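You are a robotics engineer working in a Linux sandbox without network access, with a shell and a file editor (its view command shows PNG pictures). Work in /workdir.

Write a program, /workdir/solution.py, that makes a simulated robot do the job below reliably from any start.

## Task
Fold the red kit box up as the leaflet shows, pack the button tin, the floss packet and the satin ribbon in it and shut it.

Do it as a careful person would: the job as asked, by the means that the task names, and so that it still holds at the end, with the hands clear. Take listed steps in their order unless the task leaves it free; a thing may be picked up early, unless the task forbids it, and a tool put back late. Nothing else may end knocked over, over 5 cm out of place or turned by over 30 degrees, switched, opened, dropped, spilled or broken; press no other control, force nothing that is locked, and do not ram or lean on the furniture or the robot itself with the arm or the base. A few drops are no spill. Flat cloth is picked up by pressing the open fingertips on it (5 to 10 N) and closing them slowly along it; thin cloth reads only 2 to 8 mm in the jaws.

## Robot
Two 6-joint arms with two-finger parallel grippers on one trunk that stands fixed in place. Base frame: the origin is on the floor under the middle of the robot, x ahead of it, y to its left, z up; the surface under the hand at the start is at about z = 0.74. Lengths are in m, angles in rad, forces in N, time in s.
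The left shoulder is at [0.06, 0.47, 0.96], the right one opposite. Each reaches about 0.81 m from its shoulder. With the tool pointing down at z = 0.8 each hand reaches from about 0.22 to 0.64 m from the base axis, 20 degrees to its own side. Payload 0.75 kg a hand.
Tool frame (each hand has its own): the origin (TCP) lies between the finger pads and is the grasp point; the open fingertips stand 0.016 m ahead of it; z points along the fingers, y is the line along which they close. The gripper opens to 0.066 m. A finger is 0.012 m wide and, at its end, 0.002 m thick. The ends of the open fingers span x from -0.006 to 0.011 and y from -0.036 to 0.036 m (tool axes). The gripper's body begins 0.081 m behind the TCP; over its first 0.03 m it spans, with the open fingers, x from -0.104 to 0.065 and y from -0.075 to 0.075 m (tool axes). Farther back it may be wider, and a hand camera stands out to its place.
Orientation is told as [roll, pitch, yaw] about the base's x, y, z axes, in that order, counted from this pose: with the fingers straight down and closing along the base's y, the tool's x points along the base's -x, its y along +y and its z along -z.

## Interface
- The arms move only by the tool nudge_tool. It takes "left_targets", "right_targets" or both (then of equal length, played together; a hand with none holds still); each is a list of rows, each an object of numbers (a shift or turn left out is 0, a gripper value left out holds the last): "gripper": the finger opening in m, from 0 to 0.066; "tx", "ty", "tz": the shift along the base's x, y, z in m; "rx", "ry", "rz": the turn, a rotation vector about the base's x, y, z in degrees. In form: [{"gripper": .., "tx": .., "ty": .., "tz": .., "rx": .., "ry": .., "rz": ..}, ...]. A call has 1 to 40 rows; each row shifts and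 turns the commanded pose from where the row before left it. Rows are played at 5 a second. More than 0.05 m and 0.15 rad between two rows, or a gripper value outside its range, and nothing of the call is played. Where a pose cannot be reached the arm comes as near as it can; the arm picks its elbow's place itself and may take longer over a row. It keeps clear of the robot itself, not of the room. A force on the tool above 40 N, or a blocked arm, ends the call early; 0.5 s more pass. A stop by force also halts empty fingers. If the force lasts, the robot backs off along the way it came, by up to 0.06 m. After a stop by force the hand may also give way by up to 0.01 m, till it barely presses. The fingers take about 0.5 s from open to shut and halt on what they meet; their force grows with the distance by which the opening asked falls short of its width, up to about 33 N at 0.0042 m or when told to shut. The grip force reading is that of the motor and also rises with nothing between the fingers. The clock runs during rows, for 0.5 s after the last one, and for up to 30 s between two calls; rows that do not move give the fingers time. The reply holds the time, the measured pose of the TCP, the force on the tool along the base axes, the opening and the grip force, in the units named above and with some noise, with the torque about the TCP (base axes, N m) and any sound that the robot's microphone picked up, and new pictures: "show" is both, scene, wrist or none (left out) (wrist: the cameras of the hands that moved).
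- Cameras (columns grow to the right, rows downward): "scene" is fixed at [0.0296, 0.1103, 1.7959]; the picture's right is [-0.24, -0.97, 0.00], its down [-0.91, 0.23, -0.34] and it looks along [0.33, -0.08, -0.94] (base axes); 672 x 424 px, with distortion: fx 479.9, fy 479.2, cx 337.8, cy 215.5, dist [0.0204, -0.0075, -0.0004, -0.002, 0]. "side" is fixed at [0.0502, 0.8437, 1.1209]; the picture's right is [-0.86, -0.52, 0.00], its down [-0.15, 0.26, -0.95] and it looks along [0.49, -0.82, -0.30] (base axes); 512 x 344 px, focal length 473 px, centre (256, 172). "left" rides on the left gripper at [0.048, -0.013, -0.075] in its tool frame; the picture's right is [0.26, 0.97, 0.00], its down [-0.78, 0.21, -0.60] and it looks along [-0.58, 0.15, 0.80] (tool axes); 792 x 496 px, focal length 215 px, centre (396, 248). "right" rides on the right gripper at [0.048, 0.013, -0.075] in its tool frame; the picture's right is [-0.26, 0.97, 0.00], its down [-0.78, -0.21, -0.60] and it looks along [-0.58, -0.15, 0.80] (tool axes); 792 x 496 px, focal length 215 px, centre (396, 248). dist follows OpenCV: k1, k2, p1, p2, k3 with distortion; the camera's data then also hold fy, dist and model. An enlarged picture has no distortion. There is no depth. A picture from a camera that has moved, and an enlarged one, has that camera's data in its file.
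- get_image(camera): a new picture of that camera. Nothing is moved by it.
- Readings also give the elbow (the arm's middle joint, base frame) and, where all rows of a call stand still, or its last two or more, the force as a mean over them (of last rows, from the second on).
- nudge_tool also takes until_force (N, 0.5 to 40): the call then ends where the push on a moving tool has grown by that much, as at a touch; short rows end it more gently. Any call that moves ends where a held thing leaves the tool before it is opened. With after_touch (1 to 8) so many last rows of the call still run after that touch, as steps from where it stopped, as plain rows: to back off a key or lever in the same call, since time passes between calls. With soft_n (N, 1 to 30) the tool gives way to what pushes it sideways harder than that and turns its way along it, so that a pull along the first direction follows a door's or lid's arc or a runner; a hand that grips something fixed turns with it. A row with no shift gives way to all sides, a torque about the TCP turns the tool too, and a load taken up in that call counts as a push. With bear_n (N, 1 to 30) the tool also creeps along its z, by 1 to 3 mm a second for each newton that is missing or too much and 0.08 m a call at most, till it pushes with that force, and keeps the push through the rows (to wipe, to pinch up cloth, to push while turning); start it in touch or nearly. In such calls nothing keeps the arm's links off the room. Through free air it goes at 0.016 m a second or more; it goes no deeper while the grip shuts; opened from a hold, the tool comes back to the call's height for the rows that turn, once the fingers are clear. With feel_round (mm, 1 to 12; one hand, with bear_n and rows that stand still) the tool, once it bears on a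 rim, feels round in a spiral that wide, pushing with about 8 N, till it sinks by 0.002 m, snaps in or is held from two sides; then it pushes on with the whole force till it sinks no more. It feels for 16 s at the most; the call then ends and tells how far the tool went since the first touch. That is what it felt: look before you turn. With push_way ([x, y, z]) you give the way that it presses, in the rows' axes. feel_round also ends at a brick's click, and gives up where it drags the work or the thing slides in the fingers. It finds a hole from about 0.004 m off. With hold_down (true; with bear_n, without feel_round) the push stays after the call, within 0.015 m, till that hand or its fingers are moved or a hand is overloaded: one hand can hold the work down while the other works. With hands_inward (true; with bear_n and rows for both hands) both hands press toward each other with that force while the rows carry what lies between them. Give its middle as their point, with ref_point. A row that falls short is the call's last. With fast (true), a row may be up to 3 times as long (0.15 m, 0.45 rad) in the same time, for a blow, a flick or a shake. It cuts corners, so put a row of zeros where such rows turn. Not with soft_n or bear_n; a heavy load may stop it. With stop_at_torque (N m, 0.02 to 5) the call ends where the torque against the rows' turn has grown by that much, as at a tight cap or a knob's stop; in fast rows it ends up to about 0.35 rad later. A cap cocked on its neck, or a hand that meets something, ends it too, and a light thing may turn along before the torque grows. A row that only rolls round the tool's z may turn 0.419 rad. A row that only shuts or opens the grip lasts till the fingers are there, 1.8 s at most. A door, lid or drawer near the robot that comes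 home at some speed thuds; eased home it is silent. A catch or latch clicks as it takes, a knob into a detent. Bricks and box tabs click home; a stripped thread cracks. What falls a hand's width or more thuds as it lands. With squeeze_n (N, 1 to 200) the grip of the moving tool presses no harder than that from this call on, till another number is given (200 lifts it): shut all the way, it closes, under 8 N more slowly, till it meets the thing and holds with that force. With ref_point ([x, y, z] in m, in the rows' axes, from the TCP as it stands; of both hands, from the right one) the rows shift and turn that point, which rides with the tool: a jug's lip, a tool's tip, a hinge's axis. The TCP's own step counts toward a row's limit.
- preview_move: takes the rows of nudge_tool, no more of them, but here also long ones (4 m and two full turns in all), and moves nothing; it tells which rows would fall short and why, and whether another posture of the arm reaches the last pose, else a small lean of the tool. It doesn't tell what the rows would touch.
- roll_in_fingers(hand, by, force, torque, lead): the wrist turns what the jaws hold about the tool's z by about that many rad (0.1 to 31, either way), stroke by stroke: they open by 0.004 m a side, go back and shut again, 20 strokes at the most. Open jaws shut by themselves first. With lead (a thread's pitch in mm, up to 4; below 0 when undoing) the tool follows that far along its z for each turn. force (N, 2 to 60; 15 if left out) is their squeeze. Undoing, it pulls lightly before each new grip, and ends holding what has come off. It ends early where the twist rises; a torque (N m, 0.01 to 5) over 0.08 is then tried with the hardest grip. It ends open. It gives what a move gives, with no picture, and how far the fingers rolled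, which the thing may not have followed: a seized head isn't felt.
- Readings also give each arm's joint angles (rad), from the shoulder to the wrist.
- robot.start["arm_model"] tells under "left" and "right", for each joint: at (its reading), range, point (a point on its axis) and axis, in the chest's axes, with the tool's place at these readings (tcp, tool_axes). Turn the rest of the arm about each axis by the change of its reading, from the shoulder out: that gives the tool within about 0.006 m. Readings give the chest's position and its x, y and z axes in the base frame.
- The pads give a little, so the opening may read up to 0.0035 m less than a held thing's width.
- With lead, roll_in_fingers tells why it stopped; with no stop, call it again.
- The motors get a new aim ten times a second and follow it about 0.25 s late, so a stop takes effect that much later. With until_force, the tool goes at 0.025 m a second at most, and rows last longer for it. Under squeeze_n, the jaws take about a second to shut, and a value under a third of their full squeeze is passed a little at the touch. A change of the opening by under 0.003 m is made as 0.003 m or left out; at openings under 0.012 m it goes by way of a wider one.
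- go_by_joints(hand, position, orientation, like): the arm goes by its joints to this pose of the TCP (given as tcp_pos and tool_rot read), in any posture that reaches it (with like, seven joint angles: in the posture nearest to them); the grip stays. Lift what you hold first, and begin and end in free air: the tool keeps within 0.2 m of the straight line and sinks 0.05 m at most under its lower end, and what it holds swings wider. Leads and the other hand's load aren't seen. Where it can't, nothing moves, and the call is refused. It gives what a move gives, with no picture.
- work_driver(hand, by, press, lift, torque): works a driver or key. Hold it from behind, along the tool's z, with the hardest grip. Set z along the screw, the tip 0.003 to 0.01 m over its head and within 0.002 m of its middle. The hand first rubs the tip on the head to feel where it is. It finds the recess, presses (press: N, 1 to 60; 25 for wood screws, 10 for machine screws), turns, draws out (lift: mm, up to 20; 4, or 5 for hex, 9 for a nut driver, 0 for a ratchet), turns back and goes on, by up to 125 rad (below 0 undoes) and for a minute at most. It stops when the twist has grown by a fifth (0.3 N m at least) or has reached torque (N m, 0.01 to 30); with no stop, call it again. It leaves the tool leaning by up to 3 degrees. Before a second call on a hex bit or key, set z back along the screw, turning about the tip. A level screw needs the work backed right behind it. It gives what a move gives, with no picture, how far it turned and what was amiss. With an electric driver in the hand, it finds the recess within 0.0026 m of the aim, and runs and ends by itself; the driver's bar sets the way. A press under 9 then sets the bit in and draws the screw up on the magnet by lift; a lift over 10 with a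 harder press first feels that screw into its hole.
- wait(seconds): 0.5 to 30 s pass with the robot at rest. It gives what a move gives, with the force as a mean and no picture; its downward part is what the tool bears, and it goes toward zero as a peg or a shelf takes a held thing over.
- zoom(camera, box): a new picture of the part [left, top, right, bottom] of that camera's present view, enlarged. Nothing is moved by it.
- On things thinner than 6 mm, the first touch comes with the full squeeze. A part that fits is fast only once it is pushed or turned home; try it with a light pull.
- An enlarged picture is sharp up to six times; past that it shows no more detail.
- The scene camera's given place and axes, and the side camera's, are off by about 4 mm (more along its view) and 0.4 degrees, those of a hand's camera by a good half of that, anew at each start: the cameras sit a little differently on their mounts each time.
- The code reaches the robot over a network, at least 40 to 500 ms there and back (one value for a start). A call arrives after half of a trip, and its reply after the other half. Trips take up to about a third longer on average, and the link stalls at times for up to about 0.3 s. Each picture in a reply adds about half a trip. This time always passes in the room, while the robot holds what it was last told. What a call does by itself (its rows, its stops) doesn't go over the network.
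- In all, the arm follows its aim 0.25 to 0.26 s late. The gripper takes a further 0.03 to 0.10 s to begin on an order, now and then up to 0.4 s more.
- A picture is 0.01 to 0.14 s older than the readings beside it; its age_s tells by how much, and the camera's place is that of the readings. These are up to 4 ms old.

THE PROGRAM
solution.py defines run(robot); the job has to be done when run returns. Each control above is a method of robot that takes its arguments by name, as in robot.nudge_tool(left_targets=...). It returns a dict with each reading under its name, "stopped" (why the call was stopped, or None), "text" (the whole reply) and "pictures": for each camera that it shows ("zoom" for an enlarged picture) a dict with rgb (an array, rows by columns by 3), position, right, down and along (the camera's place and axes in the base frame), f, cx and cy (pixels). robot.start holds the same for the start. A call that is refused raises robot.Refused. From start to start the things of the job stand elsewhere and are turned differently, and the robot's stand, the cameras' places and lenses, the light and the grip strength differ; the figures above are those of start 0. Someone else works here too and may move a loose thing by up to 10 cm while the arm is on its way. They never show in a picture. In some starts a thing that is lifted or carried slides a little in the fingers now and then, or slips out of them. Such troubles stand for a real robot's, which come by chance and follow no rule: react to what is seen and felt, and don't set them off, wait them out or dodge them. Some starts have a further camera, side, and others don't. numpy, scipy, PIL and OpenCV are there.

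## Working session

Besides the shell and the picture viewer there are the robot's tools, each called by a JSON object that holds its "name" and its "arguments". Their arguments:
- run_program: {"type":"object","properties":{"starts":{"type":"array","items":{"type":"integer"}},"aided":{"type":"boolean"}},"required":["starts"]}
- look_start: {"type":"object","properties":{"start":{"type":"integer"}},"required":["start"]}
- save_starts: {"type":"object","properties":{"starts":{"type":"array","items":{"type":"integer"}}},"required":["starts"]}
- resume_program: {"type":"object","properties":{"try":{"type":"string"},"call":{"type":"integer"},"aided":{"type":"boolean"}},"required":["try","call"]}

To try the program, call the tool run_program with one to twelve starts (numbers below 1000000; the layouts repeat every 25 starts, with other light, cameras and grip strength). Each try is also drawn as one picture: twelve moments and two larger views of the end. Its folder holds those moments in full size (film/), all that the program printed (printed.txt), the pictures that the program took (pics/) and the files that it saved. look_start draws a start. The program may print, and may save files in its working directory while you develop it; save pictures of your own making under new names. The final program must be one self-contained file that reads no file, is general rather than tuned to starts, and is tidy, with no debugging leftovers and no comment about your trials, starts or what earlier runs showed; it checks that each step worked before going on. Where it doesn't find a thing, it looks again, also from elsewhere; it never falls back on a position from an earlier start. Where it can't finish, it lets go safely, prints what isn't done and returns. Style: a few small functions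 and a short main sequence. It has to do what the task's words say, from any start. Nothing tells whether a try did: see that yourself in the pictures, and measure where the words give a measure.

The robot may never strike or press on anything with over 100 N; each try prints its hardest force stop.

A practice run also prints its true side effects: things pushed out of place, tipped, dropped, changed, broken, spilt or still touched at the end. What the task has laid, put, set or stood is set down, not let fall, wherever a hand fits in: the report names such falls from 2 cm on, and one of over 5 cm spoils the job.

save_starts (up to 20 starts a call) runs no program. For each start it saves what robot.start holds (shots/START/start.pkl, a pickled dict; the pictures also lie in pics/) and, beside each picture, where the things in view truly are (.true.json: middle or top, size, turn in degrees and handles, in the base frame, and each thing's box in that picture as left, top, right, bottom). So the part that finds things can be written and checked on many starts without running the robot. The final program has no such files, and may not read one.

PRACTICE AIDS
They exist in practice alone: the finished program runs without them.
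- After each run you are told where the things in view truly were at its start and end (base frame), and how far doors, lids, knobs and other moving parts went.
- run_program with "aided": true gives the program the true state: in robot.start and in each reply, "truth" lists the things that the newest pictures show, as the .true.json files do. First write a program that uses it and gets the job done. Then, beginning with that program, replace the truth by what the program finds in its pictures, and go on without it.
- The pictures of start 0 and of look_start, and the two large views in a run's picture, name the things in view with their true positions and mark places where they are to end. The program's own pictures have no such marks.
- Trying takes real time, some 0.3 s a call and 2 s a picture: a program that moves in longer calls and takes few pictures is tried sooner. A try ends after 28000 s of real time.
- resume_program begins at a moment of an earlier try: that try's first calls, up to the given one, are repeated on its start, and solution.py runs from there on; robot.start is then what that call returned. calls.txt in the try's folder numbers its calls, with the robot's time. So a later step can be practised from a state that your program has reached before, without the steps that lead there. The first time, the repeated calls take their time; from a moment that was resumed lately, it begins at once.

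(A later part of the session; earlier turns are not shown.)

```bash
cd /workdir && cat src/f_fold.py
```

```text
# ----------------------------------------------------------------- folding

def slide(job, target):
    """Slide the box to a place, with a fingertip of each hand on it."""
    angles, plans = job.box.angles, {}
    on_front = 0 if angles["front"] > 20 else 40 if angles["near side"] > 20 else 105
    spots = np.array([[0, on_front, CARD / 2], [0, -200, CARD / 2]])
    tracks = np.stack([carry(blend(job.box.frame, target, share), spots * (1 + share / 100))
                       for share in np.linspace(0, 1, 6)], axis=1)
    seconds = norm(tracks[:, -1] - tracks[:, 0], axis=1).max() / 60
    for arm, track in sorted(zip((job.front, job.rear), tracks), key=lambda hand: -norm(hand[0].load)):
        way = unit(track[-1] - track[0])
        track = track + np.outer(np.linspace(0, 8, 6), way)
        for lean in (0.35, 0.6, 0.85):
            R = tool_axes(Z + lean * (arm.side * Y - 0.3 * X), X + arm.side * Y)
            start, *poses = (pose(place - fingertip(R, SHUT, toward=[-Z]), R) for place in track)
            if arm.reaches(start, raised(start, 90), poses[-1], raised(poses[-1], 70)):
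                break
        let_up(arm)
        job.fly(arm, raised(start, 15), SHUT)
        plans[arm] = (arm.move(start, seconds=0.4) + arm.bear(-8 * Z) + arm.bear(4 * way - 8 * Z)
                      + arm.move(*poses, speed=200, seconds=seconds))
    play(plans)
    play({arm: arm.bear(0 * Z) + arm.move(raised(arm.goal, 70), speed=100) for arm in plans})
    job.box.frame = target
    stand_by(job, job.rear, 360)
    survey(job, job.front, doubt=10)


def press(job, arm, spot, R, load):
    """Set the shut fingers on a spot of the box and keep pushing."""
    T = pose(carry(job.box.frame, spot) - fingertip(R, SHUT, toward=[-Z]), R)
    let_up(arm)
    job.fly(arm, raised(T, 15), SHUT)
    arm.send(arm.move(T) + arm.bear(load))


def hold(job, arm, y, brace=np.zeros(3), lean=28):
    """Hold the box down on the table, braced against a push."""
    end = end_of(job, arm)
    press(job, arm, (0, y, CARD / 2), job.box.axes((0, lean) * end[:2], Y * end), brace - 25 * Z)


def spread_for(name):
    """The opening that keeps the idle finger off the card, and the gripper off its neighbours."""
    return OPEN if PANELS[name][1][0] else 40


def lift_edge(job, arm, name, along, length, R):
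    """Push a fingertip against a flat panel's edge and swing it up."""
    flat, out = Box(job.box.frame), PANELS[name][1]
    outward = flat.way(out)
    tip = fingertip(R, spread_for(name), outward, [-Z, -outward])

    def at(radius, angle=0, above=0):
        return pose(flat.folded({name: angle}).spot(name, along, radius, above - CARD / 2) - tip, R)

    job.fly(arm, at(length + 22, above=12), spread_for(name))
    arm.send(arm.move(at(length + 6)) + arm.bear(-6 * (Z + outward)) + arm.move(at(length - 2), speed=15)
             + arm.bear(-6 * Z - 12 * outward) + 2 * [STILL])
    arm.send(arm.bear(-10 * outward) + 2 * [STILL])
    rows = []
    for angle in (2, 6, 12, 18, 24, 30, 36, 42):
        arm.load = -10 * flat.folded({name: angle / 2}).way(out, name)
        rows += arm.step(arm.solve(at(length - 2, angle)))
    arm.send(rows + [STILL] + arm.bear(0 * Z) + arm.move(at(length + 10, 40), at(length + 22, 12)))
    job.box.angles[name] = 15


def set_ajar(job, arm, name, *edge):
    for attempt in range(8):
        if job.box.slope(name) > 6:
            return
        lift_edge(job, arm, name, *edge)
        look(job, arm, name)
    raise Trouble(f"the {name} doesn't come up")


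def touching(box, name, along, out, R, opening, finger=None, depth=0):
    """The pose in which a fingertip touches a panel's outer face."""
    tip = fingertip(R, opening, finger, [box.way(Z, name)], depth)
    return pose(box.spot(name, along, out, -CARD / 2) - tip, R)


def crease(job, arm, name, least, push):
    """Fold a panel over and hold it there, till it springs back to no less than `least` degrees."""
    top, seconds = (least + 7) / 0.57, 8
    survey(job, arm, name)
    for attempt in range(5):
        if job.box.angles[name] >= least:
            return
        if attempt and job.box.angles[name] > 45:
            top, seconds = min(172, top + least + 4 - job.box.angles[name]), seconds + 5
        way_back = push(top)
        job.robot.wait(seconds=seconds)
        arm.go(*way_back)
        job.box.angles[name] = least + 4
        survey(job, arm, name)
    raise Trouble(f"the {name} doesn't stay folded")


def fold_flap(job, arm, name, least, along, length, R):
    """Get a finger under a flap that lies on the table, and fold it over."""
    outward = job.box.way(PANELS[name][1])

    def at(angle, out=length - 10):
        return touching(job.box.folded({name: angle}), name, along, out, R, spread_for(name), outward)

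    def push(top):
        set_ajar(job, arm, name, along, length, R)
        first = max(job.box.angles[name] - 30, 3)
        job.fly(arm, at(first, length + 12), spread_for(name))
        arm.go(*map(at, np.linspace(first, top, 16)))
        return map(at, np.linspace(top, least - 25, 10))

    crease(job, arm, name, least, push)


def fold_side(job, end):
    out = ENDS[end] * X
    hold(job, job.rear, -38, job.box.way(5 * out))
    fold_flap(job, job.front, end + " side", 83, 12, 52, job.box.axes((12 * out[0], 22), Y))


def fold_front_ear(job, end):
    """Take an ear between the slightly open fingers and turn it in."""
    arm, name, sign = job.front, end + " front ear", ENDS[end]

    def at(box, opening):
        R = tool_axes(Z, -sign * box.way(Y, name))
        return touching(box, name, sign * 101, 46, R, opening, -box.way(Z, name))

    def sweep(start, stop):
        return [at(job.box.folded({name: a, end + " side": 88}), 8) for a in np.linspace(start, stop, 14)]

    def push(top):
        job.fly(arm, pose(job.box.way(-10 * Z, name)) @ at(job.box, 26), 26)
        rows = arm.move(*sweep(job.box.angles[name], top))
        arm.send([dict(rows[0], gripper=0.008), *rows[1:]])
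        return sweep(top, 70)

    crease(job, arm, name, 70, push)


def fold_front_ears(job):
    hold(job, job.rear, -110)
    for end in ENDS:
        fold_front_ear(job, end)


def crease_inner_wall(job):
    """Bend the inner wall back over the front wall while the other hand holds that down."""
    arm, R = job.front, job.box.axes((0, 38), X)

    def at(angle, out=32):
        return touching(job.box.folded({"inner": angle}), "inner", 20, out, R, SHUT)

    def push(top):
        set_ajar(job, arm, "inner", 0, 50, job.box.axes((22, 17), X))
        first = max(job.box.angles["inner"] - 30, 3)
        job.fly(arm, at(first, 62), SHUT)
        arm.go(*map(at, np.linspace(first, min(top, 148), 16), np.linspace(42, 32, 16)))
        return map(at, np.linspace(min(top, 148), 50, 10))

    hold(job, job.rear, 91, job.box.way(5 * Y), lean=33)
    crease(job, arm, "inner", 72, push)


def on_front_wall(box, angle, out=42, along=0):
    return touching(box.folded({"front": angle}), "front", along, out, box.axes((0, 35), X), OPEN, box.way(Y))


def raise_front_wall(job, angle):
    first = np.clip(job.box.angles["front"] - 30, 3, 18)
    job.fly(job.front, on_front_wall(job.box, first, 80), OPEN)
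    job.front.go(*(on_front_wall(job.box, a) for a in np.linspace(first, angle, 12)))


def stand_side(job, end):
    """Push a side upright, so that its ear is low enough for the inner wall to pass over it."""
    name, R = end + " side", job.box.axes((0, 20), Y)
    outside, inside = (touching(job.box.folded({name: a}), name, 10, 42, R, OPEN, job.box.way(PANELS[name][1]))
                       for a in (62, 97))
    job.fly(job.front, outside, OPEN)
    job.front.send(job.front.move(inside) + 2 * [STILL] + job.front.move(outside))


def spanning(box, one, other):
    """Pose and opening that put the two fingertips on two spots."""
    R = tool_axes(Z - unit(other - one)[2] * unit(other - one), box.way(X))
    return pose((one + other) / 2 - fingertip(R, SHUT), R), min(OPEN, norm(other - one))


def follow(arm, stations, **options):
    """Go through poses and openings, one in each row."""
    rows = arm.move(stations[0][0], speed=100)
    rows = [dict(row, gripper=stations[0][1] / 1000) for row in rows]
    for T, opening in stations:
        rows += [dict(row, gripper=opening / 1000) for row in arm.step(arm.solve(T))]
    arm.send(rows, **options)


def straddling(box, roll):
    """One fingertip on the upright front wall and the other on the inner wall."""
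    box = box.folded({"front": 85, "inner": roll, "rim": max(box.angles["rim"], roll - 125)})
    inner = box.spot("inner", 45, np.interp(roll, (110, 150), (42, 35)), -CARD / 2)
    return spanning(box, inner, box.spot("front", 45, min(42, inner[2] - TABLE), -CARD / 2))


def on_hem(box, y, lean):
    R = box.axes((0, lean), X)
    return pose(carry(box.frame, (45, y, 13)) - fingertip(R, SHUT), R)


def roll_over(job):
    """Roll the inner wall over the ears and pinch it against the front wall. False if it jams."""
    arm = job.front
    raise_front_wall(job, 80)
    arm.go(on_front_wall(job.box, 85, along=45))
    first = min(job.box.angles["inner"] - 12, 76)
    follow(arm, [straddling(job.box, a) for a in np.linspace(first, 172, 24)], squeeze_n=15)
    for attempt in range(3):
        start, rocked, end = (on_hem(job.box, *place) for place in ((75, -4), (79, 12), (82, 0)))
        arm.send([{"gripper": 0.024}] + arm.move(start), squeeze_n=200)
        arm.send([{"gripper": 0.0}] + 2 * [STILL] + arm.move(rocked, seconds=1) + arm.move(end, seconds=1))
        if arm.opening < 10:
            return True
    return False


def seat_tabs(job):
    """Press on the rim with the other hand, and ease the pinch so that the tabs drop into their slots."""
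    pincher, arm, R = job.front, job.rear, job.box.axes((-26, -4), Y)
    T = pose(carry(job.box.frame, (-55, 82, 56)) - fingertip(R, SHUT, toward=[-Z]), R)
    aside = pose(job.box.way((0, -220, 30))) @ T
    let_up(arm)
    arm.go(pose(job.box.way((0, -60, 50))) @ arm.goal, speed=100)
    job.fly(arm, aside)
    arm.send(arm.move(raised(T, 20), speed=100) + arm.move(T))
    for force in (30, 18, 32):
        arm.send(arm.bear(-force * Z))
        pincher.grip(12)
        pincher.grip(SHUT)
    pincher.grip(30)
    let_up(arm)
    arm.go(aside, speed=100)


def crease_front_wall(job):
    def push(top):
        set_ajar(job, job.front, "front", 0, 58, job.box.axes((0, 15), X))
        raise_front_wall(job, 86)
        return (on_front_wall(job.box, a) for a in np.linspace(86, 25, 8))

    hold(job, job.rear, -60, job.box.way(5 * Y))
    crease(job, job.front, "front", 36, push)


def front_stands(job):
    """An unlocked front wall springs back."""
    locked = {"front": 90, "rim": 90, "inner": 180, **{end + part: 90 for end in ENDS for part in (" side", " front ear")}}
    job.box.angles.update(locked)
    survey(job, job.front, "front")
    stands = job.box.angles["front"] > 78
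    job.box.angles.update(locked if stands else dict(front=50, rim=0, inner=90))
    return stands


def lock_front_wall(job):
    """Swing the front wall up, roll it over the ears and lock its two tabs, which click, in the base."""
    for attempt in range(5):
        hold(job, job.rear, -60, job.box.way(5 * Y))
        for end in ENDS:
            stand_side(job, end)
        pinched = roll_over(job)
        if pinched:
            seat_tabs(job)
        job.front.grip(OPEN)
        if (sum(arm.clicks for arm in job.arms) >= 2 or pinched and attempt >= 2) and front_stands(job):
            return
        survey(job, job.front, "front", "inner")
    raise Trouble("the front wall doesn't lock")


def hold_by_rim(job):
    press(job, job.front, (0, 81, 53), job.box.axes((0, 30), Y), -12 * Z)


def fold_back_ear(job, end):
    """Sweep an ear round with one finger. It has to stay in past the back wall's crease, or it blocks that wall."""
    arm, name, R = job.rear, end + " back ear", job.box.axes((0, -8), -Y)

    def at(angle):
        return touching(job.box.folded({name: angle}), name, ENDS[end] * 111, 42, R, OPEN,
                        job.box.way(-ENDS[end] * X), depth=18)

    def push(top):
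        first = job.box.angles[name] - 20 if job.box.angles[name] > 40 else min(job.box.angles[name], 0) - 16
        job.fly(arm, at(first), OPEN)
        arm.go(*map(at, np.linspace(first, top, 20)))
        return map(at, np.linspace(top, 70, 10))

    hold_by_rim(job)
    crease(job, arm, name, 88, push)


def fold_wing(job, end):
    out = ENDS[end] * X
    press(job, job.front, (-35 * out[0], -195, CARD / 2), job.box.axes((0, 22), Y), job.box.way(5 * out) - 25 * Z)
    fold_flap(job, job.rear, end + " wing", 86, -255, 44.7, job.box.axes((12 * out[0], -18 - 6 * out[0]), -Y))


def fold_lid_flap(job):
    press(job, job.front, (0, -160, CARD / 2), job.box.axes((0, 26), Y), job.box.way(-5 * Y) - 25 * Z)
    fold_flap(job, job.rear, "flap", 58, 0, 44.8, job.box.axes((22, -12), X))


def lift_lid(job, top):
    """Take the lid by its flap and swing it up, pulled taut so that only the back wall's crease gives."""
    arm, flat = job.rear, job.box.folded({"back": 0, "lid": 0})

    def at(angle):
        box = flat.folded({"back": angle, "flap": min(flat.angles["flap"] + 4, 132 - angle)})
        R = tool_axes(box.way(-Y, "flap"), box.way(X))
        return pose(box.spot("flap", 0, 22) - fingertip(R, SHUT), R)

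    def swing(start, stop):
        rows = []
        for angle in np.linspace(start, stop, 18):
            arm.load = flat.folded({"back": angle}).way(-4 * Y, "lid")
            rows += arm.step(arm.solve(at(angle)))
        return rows

    job.fly(arm, at(job.box.angles["back"]), 40)
    arm.grip(SHUT, 15)
    arm.send(swing(job.box.angles["back"], top))
    job.robot.wait(seconds=2)
    arm.send(swing(top, 18) + arm.bear(0 * Z))
    arm.grip(40)
    arm.go(pose(-60 * arm.goal[:3, 2]) @ arm.goal)
    job.box.angles["back"] = 18


def under_lid(box, back):
    """The pose in which the shut fingers bear the lid from behind."""
    lean, out = np.interp(back, (13, 26), (56, 78)), np.interp(back, (20, 40, 90), (154, 130, 50))
    return touching(box.folded({"back": back, "lid": 0}), "lid", 0, out, box.axes((0, -lean), X), SHUT, depth=8)


def raise_back_wall(job):
    arm, first = job.rear, np.clip(0.72 * job.box.angles["back"], 12, 24)
    job.fly(arm, pose(job.box.way(-35 * Y)) @ under_lid(job.box, first), SHUT)
    arm.go(*(under_lid(job.box, a) for a in np.linspace(first, 90, 20)))


def fold_back_wall(job):
    """Lift the lid till a finger fits under it, and then crease the back wall upright."""
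    hold(job, job.front, 15, lean=20)
    for attempt in range(5):
        survey(job, job.rear, "back")
        if job.box.angles["back"] > 27:
            return let_up(job.front)
        if job.box.angles["back"] < 15:
            lift_lid(job, 60)
            continue
        raise_back_wall(job)
        job.robot.wait(seconds=8)
        job.rear.go(*(under_lid(job.box, a) for a in np.linspace(90, 22, 16)))
        job.rear.go(pose(job.box.way(-50 * Y)) @ job.rear.goal)
        job.box.angles["back"] = 34
    raise Trouble("the back wall doesn't come up")
```

```bash
cd /workdir && cat src/g_pack.py src/h_shut.py src/y_main.py; cat /tmp/w/ed.py; ls dev
```

```text
# --------------------------------------------------------------- the items

PLACES_IN_BOX = {"button tin": (28, 30), "floss packet": (-30, 20), "satin ribbon": (16, -41)}
WORK_AREAS = [(595, -320, 165), (535, -395, 275)]  # far limit, limit on the lid's side, limit on the front's
GRASP_HEIGHT = 4
HAND_OUTLINE, LEAFLET_X = [(-115, 0, 0), (0, 78, 0), (62, 0, 0), (0, -78, 0)], 632


def half_spans(name, yaw):
    """How far an item that is turned by yaw reaches along x and along y."""
    return norm(about_z(np.radians(yaw))[:2, :2] * ITEMS[name], axis=1) / 2


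def in_work_area(job, places, spans):
    x, y = places[..., 0], job.side * places[..., 1]
    return np.any([(x < far + spans[0]) & (low - spans[1] < y) & (y < high + spans[1])
                   for far, low, high in WORK_AREAS], axis=0)


def in_box(job, name):
    place = job.items[name]
    middle = carry(inv(job.box.frame), level(place[:2], 0))[:2]
    return np.all(abs(middle) + half_spans(name, place[2] - job.box.yaw) < 86)


def room_around(job, name, places):
    """The distance from these places to the nearest other item."""
    return np.min([norm(places - place[:2], axis=-1) for other, place in job.items.items() if other != name], axis=0)


def locate(job, name):
    job.items[name] = search(job, "the " + name, lambda view: find_item(view, name))


def sight(job, view, name):
    """Note where the view shows an item. False if it doesn't."""
    place = find_item(view, name)
    if place is not None:
        job.items[name] = place
    return place is not None


def upright_over(arm, place, yaws):
    """The easiest pose with the fingers straight down around an item at this place, or None."""
    poses = [pose(level(place[:2], GRASP_HEIGHT + 16), tool_axes(Z, about_z(np.radians(yaw))[:, 0])) for yaw in yaws]
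    poses = [T for T in poses if arm.reaches(T, pose([5, -5 * arm.side, 0]) @ T, raised(T, 75))
             and carry(T, HAND_OUTLINE)[:, 0].max() < LEAFLET_X]
    return min(poses, key=lambda T: norm(rotation_between(arm.goal, T)), default=None)


def grasp_pose(job, arm, name):
    place, (length, width) = job.items[name], ITEMS[name]
    return upright_over(arm, place, range(0, 360, 30) if length == width else (place[2], place[2] + 180))


def leaning_onto(arm, place):
    """The pose with a fingertip on top of an item that is too far off for a grasp."""
    home = unit((arm.shoulder - level(place[:2], 0)) * [1, 1, 0])
    for lean in (0.4, 0.7, 1.0, 1.3):
        R = tool_axes(Z + lean * home, -home)
        T = pose(level(place[:2], ITEM_HEIGHT) - fingertip(R, SHUT, toward=[-Z]), R)
        if arm.reaches(pose(-10 * home) @ T, raised(T, 75)):
            break
    return T


def approach(job, arm, name):
    T = grasp_pose(job, arm, name)
    return leaning_onto(arm, job.items[name]) if T is None else T


def close_in(job, arm, name):
    """Come down over an item, and follow it if it has been moved. False if it is lost from sight."""
    job.fly(arm, raised(approach(job, arm, name), 70), OPEN)
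    for attempt in range(4):
        if not sight(job, job.view(arm), name):
            return False
        T = raised(approach(job, arm, name), 28)
        if norm(T[:3, 3] - arm.goal[:3, 3]) < 5 and norm(rotation_between(arm.goal, T)) < 6:
            return True
        arm.fly(T, height=85)
    return False


def pull_in(job, arm, name):
    """Slide an item toward the shoulder under a fingertip."""
    place, T = job.items[name][:2], approach(job, arm, name)
    home = unit((arm.shoulder - T[:3, 3]) * [1, 1, 0])
    ways = [70 * about_z(angle) @ home for angle in (0, 0.4, -0.4, 0.8, -0.8)]
    way = max(ways, key=lambda way: min(105, room_around(job, name, place + way[:2])))
    arm.grip(SHUT)
    arm.send(arm.move(T, speed=30) + arm.bear(-5 * Z) + arm.move(pose(way) @ T))
    let_up(arm)
    job.items[name][:2] += way[:2]


def grasp(job, arm, name):
    """Take the item that the hand is right over. False if the fingers don't find it."""
    arm.go(pose((arm.goal - arm.tool)[:3, 3]) @ approach(job, arm, name), speed=30)
    if abs(arm.grip(SHUT, squeeze=8) - ITEMS[name][1]) < 7:
        arm.taken_at = arm.goal
    else:
        arm.grip(OPEN)
    return arm.taken_at is not None


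def release(arm):
    arm.grip(min(OPEN, arm.opening + 12))
    arm.taken_at = None
    arm.go(arm.above(arm.goal, 90), speed=80)


def carry_to(arm, place, rim, height):
    """Carry the held item at this height to just over the rim around a place."""
    T = upright_over(arm, place, (place[2], place[2] + 180))
    if T is None:
        raise Trouble(f"the {arm.name} hand can't set anything down at {np.round(place[:2])}")
    arm.fly(raised(T, rim + 14), height=height)


def set_down(job, arm, name, place, floor):
    """See how the item sits in the fingers, set it down at the place, and see where it lies."""
    drop = arm.tool[2, 3] - (TABLE + GRASP_HEIGHT + 16)
    held = find_item(job.view(arm), name, ITEM_HEIGHT + drop)
    over = pose([*(place[:2] - (arm.tool[:2, 3] if held is None else held[:2])), 0]) @ arm.goal
    arm.go(raised(over, -5), raised(over, floor - drop), speed=40)
    release(arm)
    arm.grip(OPEN)
    if not sight(job, job.view(arm), name):
        locate(job, name)


def relocate(job, name, done, put):
    """Pick an item up and put it elsewhere, till it is seen to lie where it should."""
    for attempt in range(8):
        if done():
            return
        arm, other = job.arms if job.items[name][1] > 0 else job.arms[::-1]
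        park(other)
        if not close_in(job, arm, name):
            locate(job, name)
        elif grasp_pose(job, arm, name) is None:
            pull_in(job, arm, name)
        elif not done() and grasp(job, arm, name):
            put(arm)
    raise Trouble(f"the {name} can't be moved")


def parking_place(job, view, name):
    """A bare spot on the item's side of the table that the folding doesn't need, or None."""
    place = job.items[name]
    side = np.sign(place[1])
    bare = bare_table(view) | (norm(MAP - place[:2], axis=-1) < 0.5 * ITEMS[name][0] + 8)
    free = (cv2.erode(np.uint8(bare), np.ones((48, 26))) > 0) & ~in_work_area(job, MAP, (55, 36))
    free &= (room_around(job, name, MAP) > 105) & (abs(MAP[..., 0] - 435) < 135) & (side * MAP[..., 1] > 0)
    return min(MAP[free], key=lambda spot: norm(spot - (450, 400 * side)), default=None)


def move_aside(job, name):
    def out_of_the_way():
        return not in_work_area(job, job.items[name], half_spans(name, job.items[name][2]))

    def put(arm):
        carry_to(arm, spot, 0, max(62, job.box.top + 40))
        set_down(job, arm, name, spot, 0)
        park(arm)

    if not out_of_the_way():
        spot = np.r_[search(job, "room for the " + name, lambda view: parking_place(job, view, name)), 0]
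        relocate(job, name, out_of_the_way, put)


def clear_table(job):
    """Move the items out of the part of the table that the folding needs."""
    view = job.scene()
    for name in ITEMS:
        if not sight(job, view, name) and name not in job.items:
            locate(job, name)
    for name in sorted(ITEMS, key=lambda name: job.items[name][0]):
        move_aside(job, name)


def pack(job, name):
    def spot():
        x, y = PLACES_IN_BOX[name]
        return np.r_[carry(job.box.frame, (x, job.side * y, 0))[:2], job.box.yaw + 90]

    def put(arm):
        carry_to(arm, spot(), 53, 90 if arm is job.front else job.box.top + 42)
        look(job, arm)
        set_down(job, arm, name, spot(), CARD)

    relocate(job, name, lambda: in_box(job, name), put)


# ---------------------------------------------------------------- shutting

def across_hinge(box, lid):
    """Pose and opening with one fingertip on the upright back wall and the other on the lid."""
    box = box.folded({"back": 90, "lid": lid})
    return spanning(box, box.spot("lid", 0, 50, -CARD / 2), box.spot("back", 0, 38, -CARD / 2))


def lower_lid(job, start, stop):
    follow(job.rear, [across_hinge(job.box, a) for a in np.arange(start, stop + 1, 2)])


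def tuck_flap(job):
    """Bend the flap in, and keep it so till its edge is down behind the front wall."""
    arm, box, R = job.front, job.box, job.box.axes((0, 52), Y)

    def at(y, z):
        return pose(carry(box.frame, (0, y, z)) - fingertip(R, SHUT), R)

    arm.go(pose(box.way(35 * Y)) @ arm.goal, at(125, 100), at(84, 98), at(70, 92), at(63, 86))
    tips, lids = np.linspace((63, 86), (70, 66), 14), np.linspace(68, 83, 14)
    play({arm: sum((arm.step(arm.solve(at(*tip))) for tip in tips), []),
          job.rear: sum((job.rear.step(job.rear.solve(across_hinge(box, a)[0])) for a in lids), [])})
    arm.go(at(120, 95))


def bring_lid_over(job):
    """One hand brings the lid over, while the other keeps the box from sliding away and tucks the flap in."""
    arm, backstop = job.rear, touching(job.box, "front", 0, 40, job.box.axes((0, 45), Y), SHUT)
    job.fly(job.front, pose(job.box.way(15 * Y)) @ backstop, SHUT)
    job.front.go(backstop)
    behind = pose(job.box.way(-14 * Y)) @ across_hinge(job.box, 14)[0]
    if job.box.angles["back"] < 65:
        raise_back_wall(job)
        arm.go(pose(job.box.way(-14 * Y)) @ arm.goal)
        follow(arm, [(behind, OPEN)])
    else:
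        job.fly(arm, pose(job.box.way(-40 * Y)) @ behind, OPEN)
    job.box.angles.update(back=84, lid=57, flap=90)
    lower_lid(job, 14, 68)
    tuck_flap(job)
    lower_lid(job, 83, 93)
    job.robot.wait(seconds=15)
    arm.go(*(pose(job.box.way(step)) @ arm.goal for step in ((0, -15, 15), (0, -100, 90))))
    job.robot.wait(seconds=5)


def lid_gap(job):
    """By how many degrees the lid is seen to stand open."""
    survey(job, job.front, "back", "lid", doubt=6)
    return 180 - job.box.angles["back"] - job.box.angles["lid"]


def shut(job):
    park(job.rear)
    for attempt in range(6):
        gap = lid_gap(job)
        if gap < 3:
            return
        if gap < 10:
            press(job, job.front, (0, 62, 52), job.box.axes((0, 20), Y), -10 * Z)
        else:
            bring_lid_over(job)
    raise Trouble("the lid doesn't stay shut")


# ----------------------------------------------------------- the whole job

# Each step, with the place of the base (x, and y toward the front wall) at which the hands can do it.
STEPS = [
    ("find the blank", None, calibrate),
    ("fold the near side", (447, 0), partial(fold_side, end="near")),
    ("fold the far side", (375, 45), partial(fold_side, end="far")),
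    ("turn the front ears in", (375, 45), fold_front_ears),
    ("crease the inner wall", (391, -25), crease_inner_wall),
    ("crease the front wall", (391, -25), crease_front_wall),
    ("lock the front wall", (391, -25), lock_front_wall),
    ("turn the far back ear in", (391, -25), partial(fold_back_ear, end="far")),
    ("turn the near back ear in", (420, 0), partial(fold_back_ear, end="near")),
    ("fold the far wing", (390, 130), partial(fold_wing, end="far")),
    ("fold the near wing", (430, 170), partial(fold_wing, end="near")),
    ("fold the lid's flap", (430, 170), fold_lid_flap),
    ("fold the back wall", (392, 0), fold_back_wall),
    *(("pack the " + name, None, partial(pack, name=name)) for name in ITEMS),
    ("shut the box", None, shut),
]


def bring(job, x, y):
    """See to it that the items are out of the way and the box lies at this place."""
    target, ends = lying_at(x, y * job.side, 0, job.side), [(0, 80, 0), (0, -220, 0)]
    for attempt in range(4):
        clear_table(job)
        if norm(carry(target, ends) - carry(job.box.frame, ends), axis=1).max() < 14:
            return
        slide(job, target)
    raise Trouble("the box doesn't slide")


def let_go(job):
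    """Put back what a hand carries, and take both hands away."""
    for arm in sorted(job.arms, key=lambda arm: norm(arm.load)):
        if arm.taken_at is not None and arm.opening > 20:
            job.fly(arm, arm.taken_at)
            release(arm)
        arm.taken_at = None
        let_up(arm)
        arm.grip(min(OPEN, arm.opening + 12))
        back = pose(-25 * arm.goal[:3, 2]) @ arm.goal
        if arm.reaches(back):
            arm.go(back)
        park(arm)
        arm.take_up_slack(1)


def start_afresh(job):
    let_go(job)
    if job.calibrated:
        try:
            survey(job, job.front, doubt=8)
        except Trouble:
            lids = [(34, 0), (84, 57), (90, 90)] if job.box.angles["back"] > 10 else [(0, 0)]
            shapes = [job.box.folded({"back": back, "lid": lid}) for back, lid in lids]
            job.box = search(job, "the box", lambda view: find_box(view, shapes))
            survey(job, job.front, doubt=12)


def persist(job, place, step):
    """Do a step; where it goes wrong, let go, look afresh and try again. False if it never works."""
    for attempt in range(5):
        try:
            if attempt:
                start_afresh(job)
            if place:
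                bring(job, *place)
            step(job)
            return True
        except (Trouble, job.robot.Refused) as trouble:
            print("Trouble:", trouble)
    return False


def run(robot):
    job = Job(robot)
    for number, (_, place, step) in enumerate(STEPS):
        if not persist(job, place, step):
            print("Not done:", ", ".join(title for title, _, _ in STEPS[number:]))
            break
    else:
        print("The box is folded, packed and shut.")
    with suppress(Trouble, robot.Refused):
        let_go(job)
def sub(f, old, new, count=1):
    f='/workdir/src/'+f if not f.startswith('/') else f
    s=open(f).read(); assert s.count(old)>=1,(f,old); open(f,'w').write(s.replace(old,new,count))
def between(f, start, stop, new):
    f='/workdir/src/'+f if not f.startswith('/') else f
    s=open(f).read(); a=s.index(start); z=s.index(stop,a) if stop else len(s); open(f,'w').write(s[:a]+new+s[z:])
A,B,C,D,E,F,G,H,M='a_geom.py b_arm.py c_box.py d_vision.py e_job.py f_fold.py g_pack.py h_shut.py y_main.py'.split()
all.py
b.py
check.py
common.py
e1.py
e2.py
e3.py
e4.py
e5.py
e6.py
harness.py
kin.py
lib0.py
lib1.py
lift.py
looks.py
mk.py
mont.py
off.py
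p.sh
post.py
q.sh
replay.py
s1.py
s10.py
s11.py
s12.py
s2.py
s3.py
s4.py
s5.py
s6.py
s7.py
s8.py
s9.py
show.sh
vis0.py
```

```bash
cd /workdir && cat dev/harness.py dev/all.py dev/mk.py; cat dev/lift.py; cat /tmp/w/it2.py /tmp/w/r2.py; cat dev/replay.py dev/looks.py
```

```text
# ======================= DEV HARNESS =======================
import pickle, traceback, base64, inspect, time
np.set_printoptions(precision=1, suppress=True, linewidth=220)
def short_name(n, side):
    n = n[12:]; r, l = ('near', 'far') if side > 0 else ('far', 'near')
    n = n.replace('right', r).replace('left', l).replace('lid wing', 'wing')
    return {'front wall': 'front', 'wall top': 'rim', 'inner wall': 'inner', 'back wall': 'back', 'lid flap': 'flap'}.get(n, n)
class Proxy:
    def __init__(s, robot): s.r = robot; s.start = robot.start; s.Refused = robot.Refused; s.n = 0; s.truth = robot.start.get('truth'); s.last = robot.start; s.snaps = {}; s.looks = []; s.calls = []; s.known = {}
    def __getattr__(s, name):
        def f(**kw):
            r = getattr(s.r, name)(**kw); s.n += 1
            if r.get('pictures'): s.truth = r.get('truth'); s.known.update({t['name']: t for t in s.truth or []})
            if 'clock' in r: s.last = r
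            s.calls.append((s.n, name, kw, {k: v for k, v in r.items() if k != 'pictures'}))
            if r.get('heard') or r['stopped']: print(f'  #{s.n} !!', (r['stopped'] or '')[:150], r.get('heard') or '', where())
            return r
        return f
def where(): return '<'.join([s.function for s in inspect.stack(0)[2:9] if s.function not in ('send', 'go', 'play', 'f', 'look', 'survey', 'persist', 'run', '<lambda>')][:3])
def true_box(job):
    side = job.side; T = job.robot.truth or []; ang = dict(job.box.angles); piv = {}; c = None
    for t in T:
        if t['name'] == 'red kit box': c = t
        elif 'now' in t and t['name'].startswith('red kit box'):
            n = short_name(t['name'], side)
            if n in PANELS: piv[n] = 1000 * np.array(t['pivot'])
    for k, t in job.robot.known.items():
        if 'now' in t and k.startswith('red kit box'): ang[short_name(k, side)] = t['now']
    if 'red kit box inner wall' in job.robot.known: ang['inner'] += ang['rim']
    G = getattr(job, 'G', np.eye(4)); b0 = Box(inv(G) @ job.box.frame, ang)
    def f(x):
        b = shifted(b0, x); e = [x * 1e-3]
        if c: e.append(b.frame[:2, 3] - 1000 * np.array(c['centre'][:2]))
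        for n, p in piv.items():
            e.append(np.cross(p - b.spot(n, 0, 0), b.way(np.cross(PANELS[n][1], Z), n)) * (1 if PANELS[n][0] == 'base' or abs(ang[PANELS[n][0]]) < 2 else 0.3))
        return np.concatenate(e)
    return Box(G @ shifted(b0, least_squares(f, np.zeros(3)).x).frame, ang), c, set(piv)
def abbr(n): return ''.join(w[0] for w in n.split()) if ' ' in n else n
def place_of(b): return f"({b.frame[0,3]:.0f},{b.frame[1,3]:.0f},{b.yaw:.1f})"
def brief(b): return place_of(b) + ' ' + ' '.join(f"{abbr(n)}={a:.0f}" for n, a in b.angles.items() if abs(a) > 1.5)
_look, _agreement, _play, _find_item, _persist, _adjust = look, agreement, play, find_item, persist, adjust
LAST = {}; VERB = [0]
def agreement(view, box):
    LAST.update(view=view, box=box, agree=_agreement(view, box)); return LAST['agree']
def look(job, arm, *creases, doubt=3):
    belief = (job.box.frame, dict(job.box.angles)); LAST.pop('agree', None)
    try: _look(job, arm, *creases, doubt=doubt)
    finally:
        if 'agree' in LAST:
            e = LAST['box']; b, c, seen = true_box(job); d = e.frame[:2, 3] - b.frame[:2, 3]
            job.robot.looks.append(dict(n=job.robot.n, arm=arm.name, camera=LAST['view'].camera, creases=creases, belief=belief, true=(b.frame, dict(b.angles)), seen=seen, doubt=doubt))
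            odd = norm(d) > 3 or abs(e.yaw - b.yaw) > 1.2
            print(f'  #{job.robot.n} {"F" if arm is job.front else "L"}', *(f'{abbr(n)} {e.angles[n]:.0f}/{b.angles[n]:.0f}' for n in creases + ('flap',) * ('lid' in creases)), place_of(e) if odd or not creases else '',
                  f'ERR {d} {e.yaw - b.yaw:.1f}' if odd else '', f"a={LAST['agree']:.2f}" if LAST['agree'] < 0.7 else '', f"tilt {c['tilt']}" if c and c['tilt'] else '')
def adjust(job, shots):
    LAST['cal'] = (len(shots), round(_adjust(job, shots), 1)); return LAST['cal'][1]
def find_item(view, name, *a):
    p = _find_item(view, name, *a); r = JOB.robot; t = r.known.get(name); w = where(); tp = t and carry(getattr(JOB, 'G', np.eye(4)), 1000 * np.array(t['centre']))
    e = p[:2] - tp[:2] if t and p is not None else None
    if 'clear_table' not in w.split('<')[:2] and 'lid_angle' not in w or (e is not None and norm(e) > 10):
        print(f'  #{r.n} {name.split()[1]}', p if p is None else p.round(), f'err {e}' if e is not None and norm(e) > 2.5 else '', f"true {tp} {t['yaw']} tilt {t['tilt']}" if t and (p is None or t['tilt']) else '', w.replace('sight<', '').split('<')[0])
    return p
def play(plans, **o):
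    try: _play(plans, **o)
    finally:
      for self in plans:
        r = self.robot.last; e = self.tool[:3, 3] - self.goal[:3, 3]
        if VERB[0]: print(f"#{self.robot.n} t={r['clock']:.0f} {self.name[0]} {where()} err{e} rot{rotation_between(self.goal, self.tool)} F{np.array(r[self.name+'_wrist_force'])} w={self.opening:.1f}")
def snap(job, name):
    st = {k: v for k, v in job.__dict__.items() if k not in ('robot', 'arms', 'box')}
    job.robot.snaps[name] = (job.robot.n, pickle.dumps((st, [{k: v for k, v in a.__dict__.items() if k != 'robot'} for a in job.arms], job.box.frame, job.box.angles)))
def restore(job, n, blob):
    st, arms, frame, angles = pickle.loads(base64.b64decode(blob)); job.__dict__.update(st); job.box = Box(frame, angles); job.robot.n = n
    for a, d in zip(job.arms, arms): a.__dict__.update(d)
NAMES = 'cal near far ears hem front lock fear near_ear fwing nwing flap back tin floss ribbon shut'.split()
def steps(job, last=None):
    for name, (_, place, step) in list(zip(NAMES, STEPS))[NAMES.index(FROM) + 1 if FROM in NAMES else 0:]:
        if not persist(job, place, step): print('GAVE UP', name); break
        if name == 'cal': job.G = job.box.frame @ inv(true_box(job)[0].frame); print('  cal', LAST['cal'], 'side', job.side, place_of(job.box), 'G', job.box.frame[:2, 3] - carry(inv(job.G), job.box.frame[:3, 3])[:2])
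        snap(job, name); print(f'== {name} #{job.robot.n} t={job.robot.last["clock"]:.0f}')
        if name == last: return
    let_go(job); job.scene(); print('END', brief(true_box(job)[0]), f't={job.robot.last["clock"]:.0f}')
def tip_in_box(job, arm, finger=None):
    T = arm.tool; return carry(inv(job.box.frame), T[:3, 3] + fingertip(T[:3, :3], arm.opening, finger, [-Z])) + [0, 0, CARD / 2]
def force(job, arm): return inv(job.box.frame)[:3, :3] @ job.robot.last[arm.name + '_wrist_force']
def run(robot):
    global JOB
    robot = Proxy(robot); JOB = job = Job(robot)
    try:
        if RESUME: restore(job, *min(RESUME, key=lambda r: norm(np.subtract(r[0], robot.start['left_joint angles'] + robot.start['right_joint angles'])))[1:])
        if RESUME: snap(job, 'resumed')
        script(job)
    except Exception: print(traceback.format_exc())
    pickle.dump((robot.snaps, robot.looks, robot.calls), open('dev.pkl', 'wb'))
    print('\n' * 3000)
def script(job): steps(job)
"""mk.py script.py [snapname try...]: build solution.py for a dev run"""
import sys,glob,pickle,base64
s=''.join(open(f).read() for f in sorted(glob.glob('/workdir/src/[a-y]_*.py')))+open('/workdir/dev/harness.py').read()
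res=[]
for t in sys.argv[3:]:
    d=glob.glob(f'/workdir/runs/{t}*')[0]; snaps,_,calls=pickle.load(open(d+'/dev.pkl','rb')); n,blob=snaps[sys.argv[2]]
    q=[r['left_joint angles']+r['right_joint angles'] for k,_,_,r in calls if k<=n and 'left_joint angles' in r][-1]
    res.append((q,n,base64.b64encode(blob).decode())); print('resume',d.split('/')[-1],'call',n)
s+=f'RESUME = {res!r}\nFROM = {(sys.argv+[None])[2]!r}\n'+open(sys.argv[1]).read()
compile(s,'solution.py','exec'); open('/workdir/solution.py','w').write(s)
def trial(job, arm, name, along, length, R, P=10, N=6, settle=2, opening=40, top=10):
    flat, out = Box(job.box.frame), PANELS[name][1]; outward = flat.way(out)
    tip = fingertip(R, opening, outward if opening else None, [-Z, -outward])
    def at(radius, angle=0, above=0): return pose(flat.folded({name: angle}).spot(name, along, radius, above - CARD / 2) - tip, R)
    if not arm.reaches(at(length + 22, above=12), at(length, 12)): return 'x\n', 0
    job.fly(arm, at(length + 22, above=12), opening)
    arm.send(arm.move(at(length + 6)) + arm.bear(-N * Z - 6 * outward) + arm.move(at(length - 2), speed=15) + arm.bear(-N * Z - (P + 2) * outward) + 2 * [STILL])
    arm.send(arm.bear(-P * outward) + settle * [STILL])
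    o = []
    for stage in ((2, 6, 10), (15,), (20,), (25,), (30,), (36,), (42,)):
        rows = []
        for angle in stage:
            arm.load = -P * flat.folded({name: angle / 2}).way(out, name); rows += arm.step(arm.solve(at(length - 2, angle)))
        arm.send(rows); job.picture(arm.name); a = true_box(job)[0].angles[name]; p = arm.tool[:3, 3] + tip
        o.append(f"{a:.0f}(h{p[2] - TABLE:.0f} r{(p - flat.spot(name, along, 0)) @ outward:.0f} F{job.robot.last[arm.name + '_wrist_force'] @ outward:.0f})")
        if a < 3: break
    arm.send(arm.bear(0 * Z) + arm.move(at(length + 10, angle), at(length + 22, 12)))
    job.picture(arm.name); rest = true_box(job)[0].angles[name]
    return ' '.join(o) + f' R{rest:.1f}\n', rest
V = [(14,22,{}),(14,0,dict(P=15)),(5,10,dict(P=15)),(25,0,dict(P=15)),(35,0,{})]
def script(job):
    steps(job, 'cal')
    for name, place, arm, along, length in (('flap', (430, 150), job.rear, 0, 44.8), ('inner', (391, -25), job.front, 0, 50)):
        bring(job, *place); out = PANELS[name][1]; lat = X if out[1] else -Y
        if name == 'flap': press(job, job.front, (0, -160, CARD / 2), job.box.axes((0, 26), Y), job.box.way(-5 * Y) - 25 * Z)
        elif name == 'inner': hold(job, job.rear, 91, job.box.way(5 * Y), lean=33)
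        else: press(job, job.front, (-35, -195, CARD / 2), job.box.axes((0, 22), Y), job.box.way(5 * X) - 25 * Z)
        survey(job, arm, name); o = []
        for a, b, kw in V:
            if name == 'inner' and a < 10: o.append('x'); continue
            try: t, rest = trial(job, arm, name, along, length, job.box.axes((a * out + b * lat)[:2], lat), **kw)
            except Trouble as e: t, rest = 'T\n', 0
            print('RES', name, a, b, kw, t, end='')
            if rest > 4: break
    let_go(job)
exec(open('/workdir/dev/looks.py').read())
for s in sorted(int(d.split('/')[-1]) for d in glob.glob('/workdir/shots/*')):
  T={}; o=[]
  for f in glob.glob(f'/workdir/shots/{s}/pics/*.true.json'):
      t=json.load(open(f)); t=t if isinstance(t,list) else t.get('things',t)
      for x in t: T[x['name']]=x
  for cam in ('scene','left','right'):
    v=View(picture(f'/workdir/shots/{s}/pics/000_{cam}.png')); o.append('|'+cam[0])
    if cam=='scene':
        t0=time.time(); b=find_box(v,[Box(lying_at(430,0,0,k)) for k in (1,-1)]); c=T['red kit box']
        o.append('box None' if b is None else f"box {norm(b.frame[:2,3]-1000*np.array(c['centre'][:2])):.0f}/{(np.degrees(np.arctan2(b.frame[1,0],b.frame[0,0]))-c['yaw']+90)%180-90:.0f}")
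    for n in ITEMS:
        p=find_item(v,n)
        if p is None: o.append('-'); continue
        x=T.get(n); e=norm(p[:2]-1000*np.array(x['centre'][:2])) if x else -1
        o.append(f"{n.split()[1][0]}{e:.0f}"+('' if 'ribbon' in n else f"/{(p[2]-x['yaw']+90)%180-90:.0f}")+('!!!' if e>35 else ''))
  print(s,*o)
exec(open('/workdir/dev/replay.py').read())
def truth(s):
    T={}
    for f in glob.glob(f'/workdir/shots/{s}/pics/*.true.json'):
        t=json.load(open(f)); t=t if isinstance(t,list) else t.get('things',t)
        for x in t: T[x['name']]=x
    return T
def crop(v,c,h,n=22,f=4):
    i,j=int(c[0]/2.5),int((c[1]+750)/2.5); a=from_above(v,v.rgb,h)[i-n:i+n,j-n:j+n]
    return cv2.resize(a,None,fx=f,fy=f,interpolation=cv2.INTER_NEAREST)
if __name__=='__main__':
  ims=[]
  for s in sorted(int(d.split('/')[-1]) for d in glob.glob('/workdir/shots/*'))[:29]:
    T=truth(s); v=View(picture(f'/workdir/shots/{s}/pics/000_scene.png'))
    if 'satin ribbon' in T: ims.append(crop(v,1000*np.array(T['satin ribbon']['centre']),18,f=3.5))
  S,snaps,*_=shots_of('050_start0'); job=job_at(snaps,'cal')
  for n,h in ((435,18),(437,18),(442,90),(447,20),(450,20),(455,20)):
    ims.append(crop(view_at(job,S[n]),(413,-463) if n<440 else (415,-35),h,f=3.5))
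  sheet(ims,7)
"""pictures of a run by call number"""
exec(open('/workdir/dev/looks.py').read())
def shots_of(run):
    d=glob.glob(f'/workdir/runs/{run}*')[0]; snaps,looks,calls=pickle.load(open(d+'/dev.pkl','rb'))
    got=[(n,kw['camera'],r) for n,name,kw,r in calls if name=='get_image']
    files=sorted([f for f in glob.glob(d+'/pics/*.png') if not os.path.basename(f).startswith('000')],key=lambda f:int(os.path.basename(f).split('_')[0]))
    files=files[len(files)-len(got):]; out={}
    for (n,cam,r),f in zip(got,files):
        assert f.endswith(cam+'.png'),(f,cam)
        out[n]=dict(cam=cam,file=f,truth=r.get('truth'),reply=[q for k,_,_,q in calls if k<=n and 'left_joint angles' in q][-1])
    return out,snaps,looks,calls
class R0: start=pickle.load(open('/workdir/shots/0/start.pkl','rb'))
def job_at(snaps,name):
    job=Job(R0); st,arms,frame,angles=pickle.loads(snaps[name][1]); job.__dict__.update(st); job.box=Box(frame,angles)
    for a,s in zip(job.arms,arms): a.__dict__.update(s)
    return job
def view_at(job,s):
    v=View(picture(s['file']))
    if s['cam']=='scene': v.camera=inv(job.scene_error)@v.camera
    else:
        a=job.arms[s['cam']=='right']; a.take_readings(s['reply']); v.camera=true_camera(a,a.joints,v.camera,a.zero,a.mount)
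    return v
"""offline data set of looks"""
import sys,glob,pickle,json,os,time
for f in sorted(glob.glob('/workdir/src/[a-y]_*.py')): exec(compile(open(f).read(),f,'exec'))
np.set_printoptions(precision=1, suppress=True, linewidth=200)
def brief(b): return f"({b.frame[0,3]:.1f},{b.frame[1,3]:.1f},{np.degrees(np.arctan2(b.frame[1,0],b.frame[0,0])):.1f}) " + ' '.join(f"{''.join(w[0] for w in n.split()) if ' ' in n else n}={a:.0f}" for n, a in b.angles.items() if abs(a) > 1.5)
def short_name(n, side):
    n = n[12:]; r, l = ('near', 'far') if side > 0 else ('far', 'near')
    n = n.replace('right', r).replace('left', l).replace('lid wing', 'wing')
    return {'front wall': 'front', 'wall top': 'rim', 'inner wall': 'inner', 'back wall': 'back', 'lid flap': 'flap'}.get(n, n)
def picture(f):
    p=json.load(open(f[:-4]+'.json')); p['rgb']=cv2.imread(f)[...,::-1].copy(); return p
def load(*runs):
    out=[]
    for run in runs:
      for d in sorted(glob.glob(f'/workdir/runs/{run}*')):
        if not os.path.exists(d+'/dev.pkl'): continue
        snaps,looks,calls=pickle.load(open(d+'/dev.pkl','rb'))
        shots=[(n,kw['camera']) for n,name,kw,r in calls if name=='get_image' and kw['camera']!='scene']
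        files=sorted([f for f in glob.glob(d+'/pics/*.png') if f.endswith(('left.png','right.png')) and not os.path.basename(f).startswith('000')],key=lambda f:int(os.path.basename(f).split('_')[0]))
        files=files[len(files)-len(shots):]
        for l in looks:
            k=max(i for i,(n,c) in enumerate(shots) if n<=l['n'])
            assert files[k].endswith(l['arm']+'.png'),(files[k],l['arm'])
            ang=dict(l['true'][1]); side=round(np.linalg.det(l['true'][0])); got={}
            for n,_,_,r in calls:
                if n<=l['n']:
                    for t in r.get('truth') or []:
                        if 'now' in t and t['name'].startswith('red kit box'): got[short_name(t['name'],side)]=t['now']
            if 'inner' in got: got['inner']+=got.get('rim',0)
            l['true']=(l['true'][0],{**ang,**got})
            out.append(dict(l,file=files[k],run=os.path.basename(d)))
    return out
def view_of(l):
    v=View(picture(l['file'])); v.camera=l['camera']; return v
def draw(v,boxes,scale=1):
    im=cv2.resize(v.rgb,None,fx=scale,fy=scale)
    for b,c in boxes:
        px=visible_edges(v,v.camera,b)[2]
        for p in px: cv2.circle(im,tuple(np.int32(np.round((p+.5)*scale-.5))),0 if scale<1.5 else 1,c,-1)
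    return im
def sheet(ims,cols,f='/tmp/a.png'):
    ims=ims+[0*ims[0]]*(-len(ims)%cols)
    cv2.imwrite(f,np.vstack([np.hstack(ims[k:k+cols]) for k in range(0,len(ims),cols)])[...,::-1])
```

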